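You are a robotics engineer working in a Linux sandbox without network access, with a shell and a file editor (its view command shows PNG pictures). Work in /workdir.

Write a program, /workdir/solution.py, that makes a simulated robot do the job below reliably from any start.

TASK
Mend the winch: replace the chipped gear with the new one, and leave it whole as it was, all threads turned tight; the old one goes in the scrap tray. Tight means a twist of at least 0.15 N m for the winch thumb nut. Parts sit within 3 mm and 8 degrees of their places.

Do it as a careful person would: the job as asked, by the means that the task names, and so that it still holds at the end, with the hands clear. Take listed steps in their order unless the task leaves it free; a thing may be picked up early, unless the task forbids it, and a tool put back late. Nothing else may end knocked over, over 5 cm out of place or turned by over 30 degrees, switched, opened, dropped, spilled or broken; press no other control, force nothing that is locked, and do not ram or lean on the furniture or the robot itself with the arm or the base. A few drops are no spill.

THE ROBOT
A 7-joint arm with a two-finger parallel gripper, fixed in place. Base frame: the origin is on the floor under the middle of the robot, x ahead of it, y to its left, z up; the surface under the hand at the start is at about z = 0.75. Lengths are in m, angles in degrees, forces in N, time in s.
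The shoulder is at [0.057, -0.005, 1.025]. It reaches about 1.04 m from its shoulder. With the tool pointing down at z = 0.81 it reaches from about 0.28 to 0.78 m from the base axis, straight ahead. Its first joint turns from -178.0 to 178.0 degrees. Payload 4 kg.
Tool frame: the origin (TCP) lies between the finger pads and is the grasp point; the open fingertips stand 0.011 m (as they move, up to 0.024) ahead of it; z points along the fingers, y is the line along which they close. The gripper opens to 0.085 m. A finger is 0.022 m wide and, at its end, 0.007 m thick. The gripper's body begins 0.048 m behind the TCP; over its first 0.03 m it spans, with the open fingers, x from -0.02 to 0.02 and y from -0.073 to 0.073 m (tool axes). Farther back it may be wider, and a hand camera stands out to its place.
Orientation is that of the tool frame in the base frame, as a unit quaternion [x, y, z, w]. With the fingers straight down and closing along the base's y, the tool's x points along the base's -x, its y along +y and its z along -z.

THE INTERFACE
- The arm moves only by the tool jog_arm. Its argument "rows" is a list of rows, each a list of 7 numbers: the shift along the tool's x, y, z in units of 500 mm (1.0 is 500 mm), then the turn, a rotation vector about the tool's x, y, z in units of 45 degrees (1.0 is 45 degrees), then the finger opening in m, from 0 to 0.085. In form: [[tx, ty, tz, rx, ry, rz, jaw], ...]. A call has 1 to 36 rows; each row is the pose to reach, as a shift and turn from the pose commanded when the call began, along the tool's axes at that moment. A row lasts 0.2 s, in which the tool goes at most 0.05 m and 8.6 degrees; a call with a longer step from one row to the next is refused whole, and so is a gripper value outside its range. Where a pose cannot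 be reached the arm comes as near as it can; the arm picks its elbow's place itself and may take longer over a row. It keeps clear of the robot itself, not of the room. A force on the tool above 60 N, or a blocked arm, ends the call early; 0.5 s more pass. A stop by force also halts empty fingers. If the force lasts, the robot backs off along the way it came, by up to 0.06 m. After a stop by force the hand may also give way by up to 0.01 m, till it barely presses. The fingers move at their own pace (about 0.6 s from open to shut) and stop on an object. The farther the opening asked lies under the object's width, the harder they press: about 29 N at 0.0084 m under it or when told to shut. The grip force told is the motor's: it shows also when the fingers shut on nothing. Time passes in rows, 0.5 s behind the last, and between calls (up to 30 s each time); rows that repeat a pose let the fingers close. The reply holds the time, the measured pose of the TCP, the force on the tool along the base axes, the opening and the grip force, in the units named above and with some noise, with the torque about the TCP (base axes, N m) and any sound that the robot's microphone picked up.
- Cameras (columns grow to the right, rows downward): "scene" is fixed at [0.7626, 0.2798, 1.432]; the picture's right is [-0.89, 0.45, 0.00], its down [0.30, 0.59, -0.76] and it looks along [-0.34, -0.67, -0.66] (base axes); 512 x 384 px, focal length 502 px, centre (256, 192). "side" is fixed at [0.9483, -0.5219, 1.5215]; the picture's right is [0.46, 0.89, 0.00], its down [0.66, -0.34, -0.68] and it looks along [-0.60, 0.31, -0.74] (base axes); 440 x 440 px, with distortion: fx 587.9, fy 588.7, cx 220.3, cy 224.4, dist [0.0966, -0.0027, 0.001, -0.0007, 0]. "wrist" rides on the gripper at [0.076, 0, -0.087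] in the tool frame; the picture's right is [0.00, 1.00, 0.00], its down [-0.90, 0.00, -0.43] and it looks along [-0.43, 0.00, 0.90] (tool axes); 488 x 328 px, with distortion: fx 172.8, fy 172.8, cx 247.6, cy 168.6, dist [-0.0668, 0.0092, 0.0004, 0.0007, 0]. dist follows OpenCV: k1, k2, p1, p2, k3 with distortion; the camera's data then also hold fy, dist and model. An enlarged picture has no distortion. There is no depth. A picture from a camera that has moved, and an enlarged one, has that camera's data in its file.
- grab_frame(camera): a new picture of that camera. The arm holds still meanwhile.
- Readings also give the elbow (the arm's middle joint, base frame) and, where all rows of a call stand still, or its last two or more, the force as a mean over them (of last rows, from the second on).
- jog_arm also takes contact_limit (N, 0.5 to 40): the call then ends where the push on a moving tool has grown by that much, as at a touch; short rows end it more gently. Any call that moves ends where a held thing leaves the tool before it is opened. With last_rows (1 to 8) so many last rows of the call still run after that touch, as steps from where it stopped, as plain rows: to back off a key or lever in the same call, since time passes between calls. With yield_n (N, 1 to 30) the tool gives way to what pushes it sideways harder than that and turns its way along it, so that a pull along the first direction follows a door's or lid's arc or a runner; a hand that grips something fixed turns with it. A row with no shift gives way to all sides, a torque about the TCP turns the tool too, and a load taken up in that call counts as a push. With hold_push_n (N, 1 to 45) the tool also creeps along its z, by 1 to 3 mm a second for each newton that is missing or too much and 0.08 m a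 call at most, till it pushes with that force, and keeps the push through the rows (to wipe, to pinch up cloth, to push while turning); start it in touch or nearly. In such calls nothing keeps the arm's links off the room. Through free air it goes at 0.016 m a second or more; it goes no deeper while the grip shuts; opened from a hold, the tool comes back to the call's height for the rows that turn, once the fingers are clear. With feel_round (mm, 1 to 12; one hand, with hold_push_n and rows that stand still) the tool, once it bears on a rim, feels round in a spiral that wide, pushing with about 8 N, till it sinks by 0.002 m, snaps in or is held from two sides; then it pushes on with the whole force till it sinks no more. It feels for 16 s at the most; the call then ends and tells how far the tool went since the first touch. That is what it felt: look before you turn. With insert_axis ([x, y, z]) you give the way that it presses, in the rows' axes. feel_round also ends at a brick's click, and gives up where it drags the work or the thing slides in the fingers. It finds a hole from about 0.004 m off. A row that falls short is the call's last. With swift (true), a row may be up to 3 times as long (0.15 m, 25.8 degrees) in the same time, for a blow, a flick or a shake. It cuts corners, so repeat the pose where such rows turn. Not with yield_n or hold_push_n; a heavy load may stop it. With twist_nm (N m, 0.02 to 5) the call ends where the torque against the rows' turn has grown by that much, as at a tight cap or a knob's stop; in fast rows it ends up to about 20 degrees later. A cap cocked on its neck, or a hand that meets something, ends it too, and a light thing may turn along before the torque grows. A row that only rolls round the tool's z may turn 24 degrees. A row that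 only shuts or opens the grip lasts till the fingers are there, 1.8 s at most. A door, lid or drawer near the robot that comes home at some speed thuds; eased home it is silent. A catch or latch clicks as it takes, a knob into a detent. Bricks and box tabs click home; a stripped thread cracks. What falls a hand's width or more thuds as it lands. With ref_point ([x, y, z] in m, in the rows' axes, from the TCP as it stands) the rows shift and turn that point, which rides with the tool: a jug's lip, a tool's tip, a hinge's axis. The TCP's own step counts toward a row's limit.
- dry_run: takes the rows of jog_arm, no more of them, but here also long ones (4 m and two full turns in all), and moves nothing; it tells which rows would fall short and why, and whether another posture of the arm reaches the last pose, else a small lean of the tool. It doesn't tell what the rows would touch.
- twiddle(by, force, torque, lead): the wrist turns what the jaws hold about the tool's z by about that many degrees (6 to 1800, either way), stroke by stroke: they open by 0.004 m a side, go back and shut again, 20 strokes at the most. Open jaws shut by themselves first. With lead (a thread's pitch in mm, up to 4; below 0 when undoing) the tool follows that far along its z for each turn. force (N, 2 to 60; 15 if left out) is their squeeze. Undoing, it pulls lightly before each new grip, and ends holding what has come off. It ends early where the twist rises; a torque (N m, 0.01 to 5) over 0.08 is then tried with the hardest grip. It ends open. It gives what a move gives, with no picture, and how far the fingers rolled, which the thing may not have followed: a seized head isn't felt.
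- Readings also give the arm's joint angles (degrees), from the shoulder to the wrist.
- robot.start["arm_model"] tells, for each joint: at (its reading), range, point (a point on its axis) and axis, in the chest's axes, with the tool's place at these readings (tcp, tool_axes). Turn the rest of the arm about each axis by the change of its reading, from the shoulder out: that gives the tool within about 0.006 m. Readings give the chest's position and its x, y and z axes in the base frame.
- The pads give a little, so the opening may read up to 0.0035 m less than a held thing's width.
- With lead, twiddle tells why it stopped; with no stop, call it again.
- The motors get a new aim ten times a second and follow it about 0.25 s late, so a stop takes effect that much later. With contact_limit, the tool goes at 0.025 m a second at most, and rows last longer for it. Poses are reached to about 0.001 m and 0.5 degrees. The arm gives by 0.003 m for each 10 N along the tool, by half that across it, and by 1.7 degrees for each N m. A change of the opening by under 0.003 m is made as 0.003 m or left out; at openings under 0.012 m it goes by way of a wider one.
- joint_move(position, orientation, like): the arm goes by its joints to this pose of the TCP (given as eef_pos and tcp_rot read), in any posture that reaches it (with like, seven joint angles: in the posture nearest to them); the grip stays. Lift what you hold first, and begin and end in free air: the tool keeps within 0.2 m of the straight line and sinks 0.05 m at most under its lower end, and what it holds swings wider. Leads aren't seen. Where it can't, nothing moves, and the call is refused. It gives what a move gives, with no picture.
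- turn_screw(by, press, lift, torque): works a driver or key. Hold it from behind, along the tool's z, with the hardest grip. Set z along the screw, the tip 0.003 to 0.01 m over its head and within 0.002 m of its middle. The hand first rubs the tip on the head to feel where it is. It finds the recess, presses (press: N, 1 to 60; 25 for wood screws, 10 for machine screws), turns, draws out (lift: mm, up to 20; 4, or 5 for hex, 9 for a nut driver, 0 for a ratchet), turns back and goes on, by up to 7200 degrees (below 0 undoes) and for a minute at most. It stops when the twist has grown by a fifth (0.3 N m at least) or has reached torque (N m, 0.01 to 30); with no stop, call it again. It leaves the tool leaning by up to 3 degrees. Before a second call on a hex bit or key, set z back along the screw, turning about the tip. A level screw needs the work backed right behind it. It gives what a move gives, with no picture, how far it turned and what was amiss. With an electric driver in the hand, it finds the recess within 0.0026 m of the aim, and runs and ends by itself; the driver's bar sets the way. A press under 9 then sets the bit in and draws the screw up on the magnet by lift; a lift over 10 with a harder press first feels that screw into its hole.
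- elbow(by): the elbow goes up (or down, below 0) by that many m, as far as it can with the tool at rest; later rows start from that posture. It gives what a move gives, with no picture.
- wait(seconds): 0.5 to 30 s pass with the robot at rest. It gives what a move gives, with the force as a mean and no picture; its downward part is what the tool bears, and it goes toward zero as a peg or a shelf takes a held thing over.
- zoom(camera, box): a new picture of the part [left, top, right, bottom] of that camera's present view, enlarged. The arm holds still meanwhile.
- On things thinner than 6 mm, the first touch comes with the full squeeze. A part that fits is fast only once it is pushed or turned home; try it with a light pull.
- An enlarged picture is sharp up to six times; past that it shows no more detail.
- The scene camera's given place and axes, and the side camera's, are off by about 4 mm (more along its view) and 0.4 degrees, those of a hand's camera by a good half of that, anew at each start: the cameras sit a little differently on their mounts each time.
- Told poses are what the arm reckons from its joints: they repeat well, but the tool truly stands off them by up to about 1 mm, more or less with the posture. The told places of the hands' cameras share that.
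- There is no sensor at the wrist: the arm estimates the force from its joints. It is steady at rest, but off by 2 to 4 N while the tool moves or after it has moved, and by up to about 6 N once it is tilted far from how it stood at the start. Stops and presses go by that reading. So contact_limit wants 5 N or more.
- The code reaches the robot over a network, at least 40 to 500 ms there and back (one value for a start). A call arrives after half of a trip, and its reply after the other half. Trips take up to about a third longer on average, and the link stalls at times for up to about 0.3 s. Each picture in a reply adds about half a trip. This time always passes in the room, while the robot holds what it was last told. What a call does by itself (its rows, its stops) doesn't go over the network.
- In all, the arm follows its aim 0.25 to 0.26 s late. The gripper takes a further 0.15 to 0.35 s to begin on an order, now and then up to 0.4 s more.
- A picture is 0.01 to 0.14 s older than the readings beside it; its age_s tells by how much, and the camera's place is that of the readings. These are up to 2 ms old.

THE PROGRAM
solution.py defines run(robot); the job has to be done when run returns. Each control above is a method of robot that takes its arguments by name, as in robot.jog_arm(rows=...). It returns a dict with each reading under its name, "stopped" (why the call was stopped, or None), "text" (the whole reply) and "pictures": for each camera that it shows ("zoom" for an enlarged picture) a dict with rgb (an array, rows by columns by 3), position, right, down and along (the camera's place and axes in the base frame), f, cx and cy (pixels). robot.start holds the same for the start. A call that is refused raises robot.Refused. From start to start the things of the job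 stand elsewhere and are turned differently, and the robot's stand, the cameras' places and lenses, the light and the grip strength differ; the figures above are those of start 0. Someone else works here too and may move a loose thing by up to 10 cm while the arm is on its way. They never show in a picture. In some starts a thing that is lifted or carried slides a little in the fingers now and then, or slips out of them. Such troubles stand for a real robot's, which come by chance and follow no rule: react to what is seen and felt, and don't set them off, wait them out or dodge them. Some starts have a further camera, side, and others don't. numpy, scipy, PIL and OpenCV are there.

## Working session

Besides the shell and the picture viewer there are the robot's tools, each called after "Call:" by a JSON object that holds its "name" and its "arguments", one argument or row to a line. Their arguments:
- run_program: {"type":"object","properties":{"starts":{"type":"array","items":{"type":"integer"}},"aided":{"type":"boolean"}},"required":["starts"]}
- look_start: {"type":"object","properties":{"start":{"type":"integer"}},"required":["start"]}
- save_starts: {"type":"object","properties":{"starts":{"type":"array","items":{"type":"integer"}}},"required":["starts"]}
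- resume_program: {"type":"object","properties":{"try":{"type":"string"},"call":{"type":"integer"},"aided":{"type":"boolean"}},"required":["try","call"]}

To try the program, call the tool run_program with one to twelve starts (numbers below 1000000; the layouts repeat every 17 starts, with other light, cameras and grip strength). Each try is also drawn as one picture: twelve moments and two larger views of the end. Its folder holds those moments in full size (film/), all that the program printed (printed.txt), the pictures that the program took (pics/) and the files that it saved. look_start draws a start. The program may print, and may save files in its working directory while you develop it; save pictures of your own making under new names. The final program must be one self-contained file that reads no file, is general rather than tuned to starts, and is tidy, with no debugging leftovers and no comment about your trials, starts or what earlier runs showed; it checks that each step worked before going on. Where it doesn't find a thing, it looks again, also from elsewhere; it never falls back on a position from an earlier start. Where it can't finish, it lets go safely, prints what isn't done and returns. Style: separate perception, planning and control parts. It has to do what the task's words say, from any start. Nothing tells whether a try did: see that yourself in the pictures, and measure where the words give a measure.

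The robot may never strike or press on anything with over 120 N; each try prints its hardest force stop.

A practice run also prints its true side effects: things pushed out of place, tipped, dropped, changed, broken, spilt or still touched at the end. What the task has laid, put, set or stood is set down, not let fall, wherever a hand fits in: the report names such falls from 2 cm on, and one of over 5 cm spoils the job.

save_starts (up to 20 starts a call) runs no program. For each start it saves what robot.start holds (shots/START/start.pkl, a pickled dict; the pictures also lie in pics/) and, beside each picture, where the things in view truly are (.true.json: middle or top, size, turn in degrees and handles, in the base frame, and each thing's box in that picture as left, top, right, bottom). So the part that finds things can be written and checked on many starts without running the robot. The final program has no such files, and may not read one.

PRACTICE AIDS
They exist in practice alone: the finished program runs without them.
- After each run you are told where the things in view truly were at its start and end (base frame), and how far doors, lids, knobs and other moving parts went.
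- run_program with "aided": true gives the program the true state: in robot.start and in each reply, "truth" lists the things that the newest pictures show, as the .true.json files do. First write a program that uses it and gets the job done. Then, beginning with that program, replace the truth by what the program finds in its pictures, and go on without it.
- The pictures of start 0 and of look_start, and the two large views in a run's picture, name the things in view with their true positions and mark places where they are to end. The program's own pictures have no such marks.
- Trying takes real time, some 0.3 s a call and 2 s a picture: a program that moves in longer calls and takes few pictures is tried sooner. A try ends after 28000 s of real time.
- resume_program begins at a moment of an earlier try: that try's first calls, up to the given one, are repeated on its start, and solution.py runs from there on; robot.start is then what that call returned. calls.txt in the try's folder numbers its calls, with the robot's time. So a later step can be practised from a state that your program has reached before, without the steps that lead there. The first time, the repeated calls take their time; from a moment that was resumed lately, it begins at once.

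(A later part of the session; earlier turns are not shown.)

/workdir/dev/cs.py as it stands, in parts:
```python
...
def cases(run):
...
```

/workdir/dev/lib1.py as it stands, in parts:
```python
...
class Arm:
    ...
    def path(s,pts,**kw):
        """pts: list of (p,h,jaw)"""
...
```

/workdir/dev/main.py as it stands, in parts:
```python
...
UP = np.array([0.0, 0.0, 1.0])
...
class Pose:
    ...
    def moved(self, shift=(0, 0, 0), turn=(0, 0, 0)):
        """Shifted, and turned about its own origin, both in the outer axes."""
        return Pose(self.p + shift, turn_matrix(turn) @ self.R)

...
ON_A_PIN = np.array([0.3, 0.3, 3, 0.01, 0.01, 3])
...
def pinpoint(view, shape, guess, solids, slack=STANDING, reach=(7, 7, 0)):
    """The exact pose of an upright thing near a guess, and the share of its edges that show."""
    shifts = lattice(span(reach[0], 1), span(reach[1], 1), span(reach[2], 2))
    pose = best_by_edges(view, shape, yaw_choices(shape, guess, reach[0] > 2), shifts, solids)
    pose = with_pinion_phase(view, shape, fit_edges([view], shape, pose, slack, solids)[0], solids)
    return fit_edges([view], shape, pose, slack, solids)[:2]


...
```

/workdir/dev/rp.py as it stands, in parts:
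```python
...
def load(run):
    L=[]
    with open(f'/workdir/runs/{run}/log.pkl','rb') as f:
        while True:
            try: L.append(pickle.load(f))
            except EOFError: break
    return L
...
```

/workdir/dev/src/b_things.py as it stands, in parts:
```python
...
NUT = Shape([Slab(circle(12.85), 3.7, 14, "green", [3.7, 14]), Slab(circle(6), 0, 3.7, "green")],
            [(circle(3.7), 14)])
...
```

```bash
cd /workdir && cat dev/rp.py dev/extract.py dev/cs.py dev/lab.py dev/calls.py dev/t4.py dev/t6.py dev/t7.py; ls runs runs/019_start1 runs/019_start1/film runs/019_start1/pics | head -120; cat runs/019_start1/full.txt; cat runs/019_start11/full.txt
```

```text
"""replay a logged run with its own program; collects calls of perception functions"""
import pickle,sys,io,contextlib,numpy as np,cv2,types
def load(run):
    L=[]
    with open(f'/workdir/runs/{run}/log.pkl','rb') as f:
        while True:
            try: L.append(pickle.load(f))
            except EOFError: break
    return L
class Mock:
    class Refused(Exception): pass
    def __init__(s,L): s.L=L; s.start=L[0][2]; s.n=0
    def __getattr__(s,name):
        def call(**kw):
            s.n+=1
            if s.n>=len(s.L): raise StopIteration
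            assert s.L[s.n][0]==name,(s.n,name,s.L[s.n][0])
            return s.L[s.n][2]
        return call
def collect(run,names):
    L=load(run); m=types.ModuleType('old'); exec(open(f'/workdir/runs/{run}/solution.py').read(),m.__dict__)
    r=Mock(L); out=[]
    for n in names:
        def mk(n,f):
            def g(*a,**k):
                res=f(*a,**k); out.append((r.n,n,a,k,res)); return res
            return g
        m.__dict__[n]=mk(n,m.__dict__[n])
    with contextlib.redirect_stdout(io.StringIO()):
        try: m._run(r)
        except StopIteration: pass
    return m,L,out
def overlay(view,shape,pose,solids=(),z=2):
    P,N=view.visible_edges(shape,pose,solids); u=view.project(P)
    off,cl=view.nearest_edges(u,N,max(0.5*view.scale(pose.p),1.5))[:2]
    im=cv2.resize(view.rgb[...,::-1],None,fx=z,fy=z,interpolation=cv2.INTER_CUBIC)
    for p,o,c in zip(u,off,cl): cv2.circle(im,tuple(np.round(((p+0.5)*z-0.5)*16).astype(int)),10,(255,255,0) if c>0.2 and abs(o)<1 else (255,0,255),-1,shift=4,lineType=cv2.LINE_AA)
    return im
"""stores perception cases of a run in plain form: dev/cases/RUN.pkl"""
import sys,os; sys.path.insert(0,'/workdir/dev')
from rp import *
os.makedirs('/workdir/dev/cases',exist_ok=True)
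for run in sys.argv[1:]:
    m,L,out=collect(run,['pinpoint','measure_grip'])
    names={id(v):k for k,v in m.__dict__.items() if isinstance(v,m.Shape)}
    P=lambda p:(p.p,p.R)
    cases=[]
    for n,fn,a,k,res in out:
        v=a[0]
        if id(a[1]) not in names or names[id(a[1])]=='WHOLE_WINCH': continue
        idx=max(i for i in range(n+1) if L[i][0]=='zoom' and np.array_equal(L[i][2]['pictures']['zoom']['rgb'],v.rgb))
        op=[L[i][2]['opening'] for i in range(idx) if 'opening' in L[i][2]][-1]*1000
        cases.append(dict(n=idx,fn=fn,shape=names[id(a[1])],guess=P(a[2]),pic=L[idx][2]['pictures']['zoom'],truth=L[idx][2].get('truth'),corr=P(v.told.inv()*v.pose),hand=P(v.hand),opening=op,
            held=[(names[id(s)],P(p)) for s,p in v.blockers[1:]],solids=[(names[id(s)],P(p)) for s,p in (a[3] if len(a)>3 else [])],rest=a[4:],res=(P(res[0]),res[1])))
    pickle.dump(cases,open(f'/workdir/dev/cases/{run}.pkl','wb')); print(run,len(cases))
import sys,pickle; sys.path.insert(0,'/workdir/dev')
import main; from main import *; from rp import overlay,load; from lab import *
np.set_printoptions(precision=2,suppress=True,linewidth=170)
def cases(run):
    out=[]
    for c in pickle.load(open(f'/workdir/dev/cases/{run}.pkl','rb')):
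        v=View(c['pic'],Pose(*c['corr'])); v.hand=Pose(*c['hand'])
        v.blockers=[(hand_shape(round(c['opening'])),v.hand)]+[(getattr(main,s),Pose(*p)) for s,p in c['held']]
        c.update(view=v,S=getattr(main,c['shape']),guess=Pose(*c['guess']),solids=[(getattr(main,s),Pose(*p)) for s,p in c['solids']],pose=Pose(*c['res'][0]))
        out.append(c)
    return out
import numpy as np,cv2
PAL=np.array([[0,0,0],[0,0,255],[0,128,255],[0,255,255],[0,200,0],[255,80,0],[255,255,255]],np.uint8)
def lab(v): return np.hstack([v.rgb[...,::-1],PAL[v.labels]])
def grid(ims,cols,out='v/m.png'):
    H=max(i.shape[0] for i in ims);W=max(i.shape[1] for i in ims)
    T=[cv2.copyMakeBorder(i,0,H-i.shape[0],0,W-i.shape[1],0) for i in ims]
    while len(T)%cols:T.append(T[0]*0)
    cv2.imwrite(out,np.vstack([np.hstack(T[k:k+cols]) for k in range(0,len(T),cols)]))
import sys; sys.path.insert(0,'/workdir/dev')
from rp import *
from scipy.spatial.transform import Rotation as R
np.set_printoptions(precision=2,suppress=True,linewidth=200)
L=load(sys.argv[1]); a,b=int(sys.argv[2]),int(sys.argv[3])
for i in range(a,min(b+1,len(L))):
    n,k,r=L[i]
    if 'eef_pos' in r:
        M=R.from_quat(r['tcp_rot']).as_matrix()*[1,-1,-1]; yaw=np.degrees(np.arctan2(M[1,0],M[0,0])); lean=(R.from_euler('z',-yaw,degrees=True)*R.from_matrix(M)).as_rotvec(degrees=True)
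        row=np.array(k['rows'][-1])*[500,-500,-500,45,-45,-45,1000] if 'rows' in k else k
        print(i,'t%.0f'%r['time'],len(k.get('rows',[])),row,{x:y for x,y in k.items() if x!='rows'} or '','->',np.array(r['eef_pos'])*1000,'%.1f'%yaw,lean[:2],'F',r['force'],'o%.1f'%(r['opening']*1000),(r['stopped'] or '')[:40])
    else:
        names=sys.argv[4:]
        print(i,n,[(t['name'],t['centre'],t['yaw'],t['tilt']) for t in r.get('truth',[]) if 'centre' in t and any(x in t['name'] for x in names)])
import sys,pickle,json,glob,time; sys.path.insert(0,'dev')
from main import *
np.set_printoptions(precision=1,suppress=True)
for s in range(17):
    d=pickle.load(open(f'shots/{s}/start.pkl','rb'))
    T={}
    for f in glob.glob(f'shots/{s}/pics/*.true.json'):
        for t in json.load(open(f))['things']: T[t['name']]=t
    b=T['bridge bar']; out=[]; t0=time.time()
    for cam,p in d['pictures'].items():
        F=[f for f in [find_whole_winch(View(p))] if f[1]]
        out.append(f"{cam}: "+' '.join(f"[{m:.2f} {np.linalg.norm(q.p[:2]-np.array(b['centre'][:2])*1000):.0f}mm {wrap(q.yaw-b['yaw']):.0f}]" for m,q in F[:2]))
    print(s,' | '.join(out),'%.1fs'%(time.time()-t0))
from cs import *
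import time
ims=[]
for run in ['016_start3','016_start14']:
    C=cases(run)
    for i,c in enumerate(C):
        t=time.time()
        if c['fn']=='measure_grip':
            p,sh=measure_grip(c['view'],c['S'],c['guess']); v=c['view'].from_hand()
        else:
            p,sh=pinpoint(c['view'],c['S'],c['guess'],c['solids'],*c['rest']); v=c['view']
        if c['shape']=='FRAME' and i>25: continue
        print(run[4:],i,c['shape'],c['fn'][:4],c['pose'].p,c['pose'].lean[:2],'%.2f'%c['res'][1],'->',p.p,p.lean[:2],'%.2f %.2f bias %.2f'%(p.yaw,sh,main.LAST[12]),'%.1fs'%(time.time()-t))
        if c['shape']=='BAR' and i in (4,5,23): ims.append(overlay(v,c['S'],p,c['solids']))
grid(ims,3)
from cs import *
ims=[]
for run in ['019_start0','019_start2','019_start8','019_start9']:
    C=[c for c in cases(run) if c['shape']=='GEAR']
    for c in (C[0],C[1],C[2]): ims.append(c['view'].rgb[...,::-1])
grid(ims,3)
L=load('019_start0'); print(L[0][2]['arm_model']); print(L[0][2]['text'])
runs:
002_start4
003_start4
004_start4
005_start4
006_start4
007_start4
008_start4
009_start4
010_start4
011_start4
012_start4
013_start4
014_start4
015_start14
015_start6
015_start7
016_start14
016_start3
017_start14
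018_start14
018_start3
019_start0
019_start1
019_start10
019_start11
019_start2
019_start5
019_start8
019_start9

runs/019_start1:
calls.txt
film
film.png
full.txt
log.pkl
pics
printed.txt
solution.py

runs/019_start1/film:
00_0s.png
01_23s.png
02_49s.png
03_76s.png
04_96s.png
05_124s.png
06_146s.png
07_198s.png
08_235s.png
09_303s.png
10_362s.png
11_426s.png

runs/019_start1/pics:
000_scene.json
000_scene.png
000_side.json
000_side.png
000_wrist.json
000_wrist.png
002_zoom.json
002_zoom.png
005_zoom.json
005_zoom.png
007_zoom.json
007_zoom.png
010_zoom.json
010_zoom.png
014_zoom.json
014_zoom.png
016_zoom.json
016_zoom.png
019_zoom.json
019_zoom.png
021_zoom.json
021_zoom.png
024_zoom.json
024_zoom.png
036_zoom.json
036_zoom.png
038_zoom.json
038_zoom.png
041_zoom.json
041_zoom.png
043_zoom.json
043_zoom.png
047_zoom.json
047_zoom.png
101_zoom.json
101_zoom.png
109_zoom.json
109_zoom.png
152_zoom.json
152_zoom.png
160_zoom.json
160_zoom.png
169_zoom.json
169_zoom.png
176_zoom.json
176_zoom.png
188_zoom.json
188_zoom.png
192_zoom.json
192_zoom.png
194_zoom.json
194_zoom.png
197_zoom.json
197_zoom.png
199_zoom.json
199_zoom.png
201_zoom.json
201_zoom.png
203_zoom.json
203_zoom.png
205_zoom.json
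205_zoom.png
207_zoom.json
207_zoom.png
   calib [ 0.74  0.61 -7.09] [-0.2  -0.17 -0.26] [ 291.04 -645.62  749.79] 0.3031980195724664 [-0.01  0.06 -0.  ] 0.9126891734575088
   touch -0.3904763931177513
Done: find the winch
   found scrap tray [(0.96, 74.0, -649.0)]
   found new gear [(0.85, 397.0, -547.0)]
Done: look over the bench
   locate thumb nut [ 363.16 -645.76  825.32] -0.46 0.88
   pull 2.8999999999999773 [2.5, 2.1, -0.5]
   grip thumb nut [ -0.12   0.   -27.3 ] -> [ -0.18   0.42 -27.07] [ 2.23  0.18 -0.  ] -91.75 0.94
   gap 0.17996463197380308
Done: take off the thumb nut
   locate thumb nut [ 219.25 -645.78  825.48] 1.52 0.98
   pull 2.2999999999999545 [2.9, 0.5, -2.5]
   grip thumb nut [ -0.15  -0.   -27.3 ] -> [  0.46   0.44 -26.59] [ 1.6  -0.34 -0.  ] -78.79 0.9
   gap 0.6425436986627346
Done: take off the thumb nut
   locate bridge bar [ 291.35 -645.84  815.41] 0.25 1.0
   grip bridge bar [  0.15  -0.   -25.59] -> [  1.17   0.39 -25.23] [-0.02 -0.24  0.  ] 0.06 0.99
   gap 0.44564365407143214
Done: take off the bridge bar
   locate drum gear [ 267.04 -645.71  785.43] -6.62 0.94
   grip drum gear [ -1.13  -0.   -44.47] -> [ -0.08   0.38 -44.23] [-0.05  0.31  0.  ] -7.07 0.93
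   ! call 154 jog_arm stopped in row 1: the held thing left the tool; the commanded pose is now the measured one None
Trouble while trying to take off the drum gear: the part has slipped out of the fingers
   ! call 155 jog_arm None None
   on pin? [ 0.08  0.13 -2.55] 0.08
   found scrap tray [(0.96, 74.0, -650.0)]
   found new gear [(0.86, 398.0, -546.0)]
   found drum gear [(0.46, 442.0, -772.0), (0.45, 420.0, -750.0)]
   found bridge bar [(0.74, 65.0, -544.0), (0.52, 256.0, -1068.0), (0.31, 172.0, -306.0)]
   found thumb nut [(0.89, 210.0, -544.0), (0.88, 289.0, -542.0)]
Trouble while trying to take off the drum gear: cannot see the drum gear
   found scrap tray [(0.95, 74.0, -650.0)]
   found new gear [(0.85, 398.0, -546.0), (0.48, -29.0, -882.0)]
   found drum gear [(0.47, 443.0, -773.0), (0.46, 421.0, -750.0)]
   found bridge bar [(0.72, 66.0, -545.0), (0.37, 238.0, -1055.0), (0.34, 180.0, -300.0)]
   found thumb nut [(0.89, 210.0, -544.0), (0.87, 289.0, -542.0)]
Trouble while trying to take off the drum gear: cannot see the drum gear
Not done: take off the drum gear; put the chipped gear in the scrap tray; fit the new gear; fit the drum gear; fit the bridge bar; screw the thumb nut on tight; screw the thumb nut on tight
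   calib [-0.05  1.09 -2.04] [-0.32 -0.18  0.22] [ 191.69 -544.12  748.86] -0.21138957377543396 [ 0.06 -0.01  0.  ] 0.9037904254086009
   touch 0.7390383783451853
Done: find the winch
   found scrap tray [(0.94, 53.0, -488.0)]
   found new gear [(0.85, 336.0, -534.0), (0.39, -130.0, -782.0)]
Done: look over the bench
   locate thumb nut [ 263.1  -544.3   825.62] -1.07 0.85
   pull 3.400000000000091 [2.3, 1.4, -1.7]
   grip thumb nut [ -0.08   0.   -27.3 ] -> [ -1.32  -0.45 -22.71] [ 2.65 -0.32  0.  ] -88.5 0.93
   gap 2.1566317265111365
Done: take off the thumb nut
   locate thumb nut [ 119.54 -544.34  825.59] -0.59 0.92
   pull 4.2000000000000455 [0.5, -0.8, -2.0]
   grip thumb nut [ -0.08  -0.   -27.3 ] -> [ -0.26  -0.41 -23.72] [1.09 0.11 0.  ] -71.76 0.89
   gap 1.1074375001787757
Done: take off the thumb nut
   locate bridge bar [ 191.51 -544.21  815.6 ] -0.26 1.0
   grip bridge bar [ -0.08   0.   -26.  ] -> [  0.98  -0.53 -25.61] [ 0.04 -0.18  0.  ] -0.19 0.98
   gap 0.3448560179214155
Done: take off the bridge bar
   locate drum gear [ 167.47 -544.26  785.59] -7.17 0.94
   grip drum gear [  0.24   0.   -44.4 ] -> [  0.92  -0.36 -43.56] [-0.05 -0.1  -0.  ] 1.01 0.84
   gap -0.08447258539570157
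Done: take off the drum gear
   locate chipped gear [ 203.06 -544.23  785.6 ] -0.19 0.87
   tray [(0.97, 52.0, -488.0)]
   grip chipped gear [  0.84   0.   -45.19] -> [  1.49  -0.5  -44.82] [-0.27 -0.26  0.  ] -0.32 0.89
   gap 0.07192781029652906
Done: put the chipped gear in the scrap tray
   locate motor pinion [ 237.67 -544.52  785.61] -0.22 0.99
   locate new gear [ 337.2  -532.84  749.6 ] 36.31 0.94
   winch [ 191.66 -544.31  749.92] -0.17 0.88
   grip new gear [  0.09  -0.   -44.4 ] -> [  0.28  -0.31 -44.26] [0.09 0.23 0.  ] -8.32 0.92
   settled [ 0.58 -0.44 39.03] [-0.12  0.07  0.  ] -0.0851096729020906
   gap -0.2751273819801554
   locate new gear [ 203.5  -544.05  785.92] -15.74 0.89
Done: fit the new gear
   locate drum gear [ 425.64 -569.96  749.62] 53.02 0.96
   winch [ 191.74 -544.25  750.32] -0.19 0.84
   grip drum gear [  0.22   0.   -43.68] -> [  0.34  -0.04 -43.88] [0.84 0.04 0.  ] 23.39 0.88
   settled [ 0.39  0.16 39.91] [ 0.17 -0.02 -0.  ] 0.24991918227016896
   gap -0.9860833088290519
   locate drum gear [ 167.62 -543.78  786.31] 27.09 0.93
Done: fit the drum gear
   locate bridge bar [ 321.99 -437.83  749.74] -30.44 1.0
   ! call 249 jog_arm stopped in row 5: the held thing left the tool; the commanded pose is now the measured one None
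Trouble while trying to fit the bridge bar: the part has slipped out of the fingers
   on pin? [-0.16 -0.05 -3.22] 0.43256997455470736
   found scrap tray [(0.74, 53.0, -488.0)]
   found chipped gear [(0.68, 49.0, -485.0), (0.38, -130.0, -779.0)]
   found bridge bar [(0.83, 310.0, -455.0), (0.41, 124.0, -937.0), (0.4, 109.0, -926.0)]
   found thumb nut [(0.88, 192.0, -439.0), (0.83, 179.0, -648.0)]
   locate bridge bar [ 311.81 -457.35  749.6 ] -47.84 1.0
   winch [ 191.74 -544.08  750.23] -0.22 0.98
   grip bridge bar [ -0.32  -0.   -27.  ] -> [  1.38  -0.4  -26.68] [ 0.02  0.28 -0.  ] -0.13 0.99
   settled [-0.34 -0.2  26.9 ] [-0.1  -0.18 -0.  ] -0.02572783569418502
   gap -0.10272573340557756
   locate bridge bar [ 191.03 -543.36  816.23] -0.22 1.0
Done: fit the bridge bar
   locate thumb nut [ 191.6  -439.44  749.6 ] 0.8 0.87
   winch [ 191.68 -543.64  749.87] -0.35 0.86
   grip thumb nut [ -0.06   0.   -26.9 ] -> [  1.93  -0.43 -25.98] [-0.12 -1.43  0.  ] 1.8 0.91
   settled [-0.16  0.01 16.6 ] [-0.08 -0.05 -0.  ] -0.22383360455441692
   gap 0.6981420073411755
   twiddle ; fingers rolled: 2.0; strokes: 2; stopped: the twist at the wrist rose to the torque asked for
Done: screw the thumb nut on tight
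   locate thumb nut [ 178.42 -648.27  749.6 ] 0.36 0.94
   winch [ 191.87 -544.54  750.  ] -0.21 0.97
   grip thumb nut [  0.96  -0.   -28.2 ] -> [  1.01  -0.33 -28.4 ] [ 0.77 -0.6   0.  ] -44.79 0.93
   settled [ 0.26 -0.27 16.9 ] [ 0.21 -0.04 -0.  ] -0.023686749271867313
   gap -0.5973822117800864
   twiddle ; fingers rolled: 0.0; strokes: 2; stopped: the twist at the wrist rose to the torque asked for
Done: screw the thumb nut on tight
The winch is mended.
```

View /workdir/start0/pics/000_side.png

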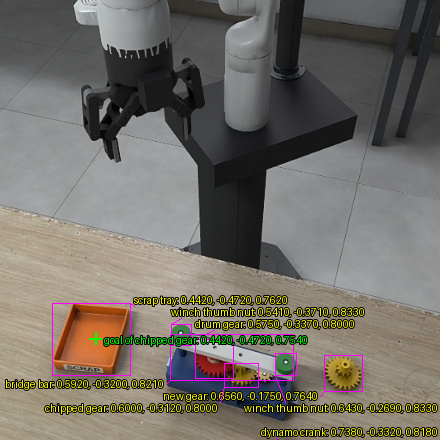

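View /workdir/runs/019_start11/film.png

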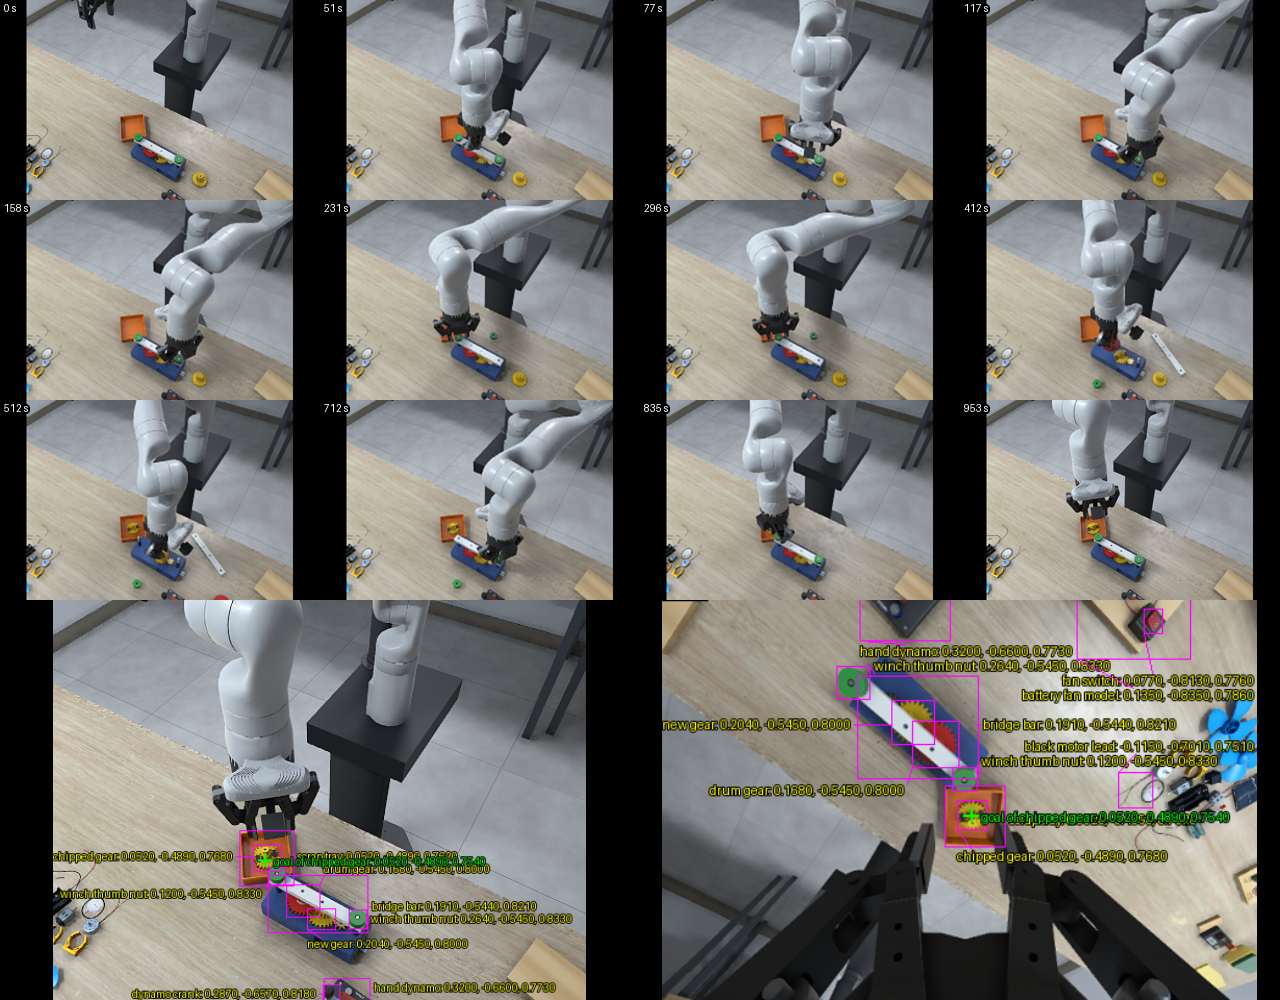

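```bash
cd /workdir && cat runs/019_start11/printed.txt | tail -40; python3 - <<'E'
import sys; sys.path.insert(0,'dev')
from rp import *
L=load('019_start0'); print(L[0][2]['arm_model']); print(L[0][2]['text']); print(L[0][2].keys())
for t in L[0][2]['truth']: print(t)
E
```

```text
   ! call 249 jog_arm stopped in row 5: the held thing left the tool; the commanded pose is now the measured one None
Trouble while trying to fit the bridge bar: the part has slipped out of the fingers
The winch is mended.
{'at': [-31.78, 22.64, 21.07, 79.58, -8.12, 79.18, -127.09], 'range': [[-175.0, 175.0], [-126.0, 126.0], [-175.0, 175.0], [2.0, 145.0], [-175.0, 175.0], [-117.0, 117.0], [-175.0, 175.0]], 'point': [[0.06, 0.0, -0.1284], [0.0572, -0.0046, 0.0], [0.1227, -0.0526, 0.1942], [0.1964, -0.0913, 0.3875], [0.325, -0.2507, 0.3477], [0.3879, -0.3335, 0.328], [0.3882, -0.3336, 0.1605]], 'axis': [[0.0, 0.0, 1.0], [0.5266, 0.8501, 0.0], [-0.3272, 0.2027, -0.9229], [0.7735, 0.6185, -0.1384], [-0.593, 0.7833, 0.1863], [0.7973, 0.6035, 0.0003], [-0.0011, 0.001, 1.0]], 'slides': [False, False, False, False, False, False, False], 'tcp': [0.3884, -0.3337, 0.0185], 'tool_axes': [[-1.0, -0.0007, -0.0011], [-0.0007, 1.0, -0.001], [0.0011, -0.001, -1.0]]}
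time: 0.0
eef_pos: [0.3885, -0.3338, 1.0431]
tcp_rot: [0.0, 1.0, -0.001, 0.001]
force: [0.0, 0.0, 0.0]
torque: [0.0, 0.0, 0.0]
opening: 0.0853
grasp_force: 0.1
joint angles: [-31.8, 22.6, 21.1, 79.6, -8.1, 79.2, -127.1]
elbow: [0.1961, -0.091, 1.412]
chest position: [0.0001, 0.0, 1.0248]
chest axes: [[1.0, 0.0002, 0.0], [-0.0002, 1.0, 0.0], [0.0, 0.0, 1.0]]
dict_keys(['stopped', 'text', 'time', 'eef_pos', 'tcp_rot', 'force', 'torque', 'opening', 'grasp_force', 'joint angles', 'elbow', 'chest position', 'chest axes', 'truth', 'pictures', 'arm_model'])
{'name': 'new gear', 'centre': [0.656, -0.175, 0.764], 'size': [0.051, 0.051, 0.029], 'yaw': -7.0, 'tilt': 0, 'foot_top_z': [0.75, 0.779]}
{'name': 'drum gear', 'centre': [0.575, -0.337, 0.8], 'size': [0.055, 0.055, 0.029], 'yaw': -135.0, 'tilt': 0, 'foot_top_z': [0.786, 0.815]}
{'name': 'bridge bar', 'centre': [0.592, -0.32, 0.821], 'size': [0.168, 0.02, 0.01], 'yaw': -135.0, 'tilt': 0, 'foot_top_z': [0.816, 0.826]}
{'name': 'winch thumb nut', 'centre': [0.643, -0.269, 0.833], 'size': [0.026, 0.026, 0.014], 'yaw': -135.0, 'tilt': 0, 'foot_top_z': [0.826, 0.84]}
{'name': 'winch thumb nut', 'centre': [0.541, -0.371, 0.833], 'size': [0.026, 0.026, 0.014], 'yaw': -135.0, 'tilt': 0, 'foot_top_z': [0.826, 0.84]}
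{'name': 'chipped gear', 'centre': [0.6, -0.312, 0.8], 'size': [0.051, 0.051, 0.029], 'yaw': -135.0, 'tilt': 0, 'foot_top_z': [0.786, 0.815]}
{'name': 'scrap tray', 'top': [0.442, -0.472, 0.754], 'size': [0.08, 0.092], 'yaw': 56.0}
{'name': 'scrap tray', 'centre': [0.442, -0.472, 0.762], 'size': [0.088, 0.1, 0.024], 'yaw': 56.0, 'tilt': 0, 'foot_top_z': [0.75, 0.774]}
{'name': 'dynamo crank', 'centre': [0.738, -0.332, 0.818], 'handles': [[0.733, -0.337, 0.826]], 'moves': 'turns', 'axis': [0.0, 0.0, -1.0], 'pivot': [0.764, -0.311, 0.804], 'now': 0.0, 'shut_open': [0.0, 360.0]}
```

```bash
cd /workdir && cp -r dev/src dev/src_v1 && python3 - <<'E'
import pickle,numpy as np
np.set_printoptions(precision=3,suppress=True,linewidth=170)
for s in range(17):
    d=pickle.load(open(f'shots/{s}/start.pkl','rb')); m=d['arm_model']; P=np.array(m['point'])
    print(s,d['chest position'],P[0],P[1],'%.0f %.0f %.0f'%(1000*np.linalg.norm(P[3]-P[1]),1000*np.linalg.norm(P[5]-P[3]),1000*np.linalg.norm(P[5]-m['tcp'])),np.array(d['eef_pos']),d['joint angles'][6],list(d['pictures']))
E
cat > dev/t8.py <<'E'
from cs import *
for run in ['019_start0','019_start2','019_start5','019_start8','019_start9','019_start10','019_start11']:
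    C=[c for c in cases(run) if c['shape']=='NUT' and c['fn']=='pinpoint'][:2]
    out=[]
    for c in C:
        p,sh=pinpoint(c['view'],NUT,c['guess'].moved(UP*3),c['solids'],ON_A_PIN,(0,0,6))
        out.append('%s %.2f'%(p.p-c['guess'].p,sh))
    print(run,out)
E
python3 dev/t8.py
```

```text
0 [0.0001, 0.0, 1.0248] [ 0.06   0.    -0.128] [ 0.057 -0.005  0.   ] 421 314 310 [ 0.389 -0.334  1.043] -127.1 ['scene', 'wrist', 'side']
1 [-0.0001, -0.0001, 1.0248] [ 0.06   0.    -0.128] [ 0.056 -0.004  0.   ] 421 314 310 [ 0.282 -0.249  1.117] -131.3 ['scene', 'wrist', 'side']
2 [0.0001, 0.0, 1.0248] [ 0.06   0.    -0.128] [0.055 0.001 0.   ] 421 314 310 [-0.055 -0.372  1.113] -72.2 ['scene', 'wrist', 'side']
3 [0.0001, -0.0, 1.0247] [ 0.06   0.    -0.128] [ 0.06  -0.005  0.   ] 421 314 310 [ 0.421 -0.186  1.085] -143.6 ['scene', 'wrist', 'side']
4 [-0.0, 0.0001, 1.0249] [ 0.06   0.    -0.128] [ 0.055 -0.002  0.   ] 421 314 310 [ 0.202 -0.413  1.045] -108.7 ['scene', 'wrist', 'side']
5 [-0.0001, -0.0001, 1.0248] [ 0.06   0.    -0.128] [ 0.055 -0.001  0.   ] 421 314 310 [ 0.106 -0.361  1.124] -97.0 ['scene', 'wrist', 'side']
6 [-0.0, -0.0, 1.0249] [ 0.06   0.    -0.128] [ 0.055 -0.002  0.   ] 421 314 310 [ 0.179 -0.423  1.059] -105.3 ['scene', 'wrist', 'side']
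7 [-0.0, 0.0002, 1.0247] [ 0.06   0.    -0.128] [ 0.055 -0.002  0.   ] 421 314 310 [ 0.179 -0.423  1.068] -105.3 ['scene', 'wrist', 'side']
8 [-0.0003, 0.0, 1.0248] [ 0.06   0.    -0.128] [ 0.056 -0.003  0.   ] 421 314 310 [ 0.296 -0.352  1.081] -122.9 ['scene', 'wrist', 'side']
9 [-0.0, -0.0001, 1.0248] [ 0.06   0.    -0.128] [ 0.055 -0.001  0.   ] 421 314 310 [ 0.116 -0.357  1.112] -98.8 ['scene', 'wrist', 'side']
10 [-0.0, 0.0, 1.0249] [ 0.06   0.    -0.128] [ 0.057 -0.004  0.   ] 421 314 310 [ 0.361 -0.285  1.088] -135.0 ['scene', 'wrist', 'side']
11 [-0.0002, -0.0001, 1.0248] [ 0.06   0.    -0.128] [0.055 0.003 0.   ] 421 314 310 [-0.138 -0.35   1.068] -60.4 ['scene', 'wrist', 'side']
12 [0.0001, -0.0002, 1.0249] [ 0.06   0.    -0.128] [ 0.06  -0.005  0.   ] 421 314 310 [ 0.511 -0.19   1.044] -143.5 ['scene', 'wrist', 'side']
13 [0.0001, 0.0001, 1.0248] [ 0.06   0.    -0.128] [ 0.055 -0.     0.   ] 421 314 310 [ 0.08  -0.368  1.109] -92.8 ['scene', 'wrist', 'side']
14 [0.0001, 0.0003, 1.0248] [ 0.06   0.    -0.128] [ 0.055 -0.     0.   ] 421 314 310 [ 0.092 -0.365  1.088] -94.8 ['scene', 'wrist', 'side']
15 [0.0002, -0.0002, 1.0249] [ 0.06   0.    -0.128] [ 0.055 -0.002  0.   ] 421 314 310 [ 0.226 -0.4    1.058] -112.1 ['scene', 'wrist', 'side']
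16 [-0.0001, -0.0001, 1.025] [ 0.06   0.    -0.128] [ 0.055 -0.     0.   ] 421 314 310 [ 0.062 -0.371  1.095] -90.0 ['scene', 'wrist', 'side']
019_start0 ['[-0.51  0.54  0.54] 0.86', '[-0.15 -0.45 -0.3 ] 0.92']
019_start2 ['[0.37 0.64 0.89] 0.91', '[-0.38 -0.79  0.56] 0.94']
019_start5 ['[ 0.29 -0.44  0.71] 0.93', '[0.05 0.06 0.22] 0.95']
019_start8 ['[-0.21 -0.46  0.12] 0.87', '[-0.22 -0.33 -0.22] 0.90']
019_start9 ['[ 0.03  0.33 -0.03] 0.86', '[ 0.18 -0.02 -0.27] 0.88']
019_start10 ['[0.13 0.06 0.57] 0.90', '[ 0.31 -0.22  0.45] 0.96']
019_start11 ['[-0.22  0.18  0.66] 0.85', '[-0.03 -0.4   0.21] 0.92']
```

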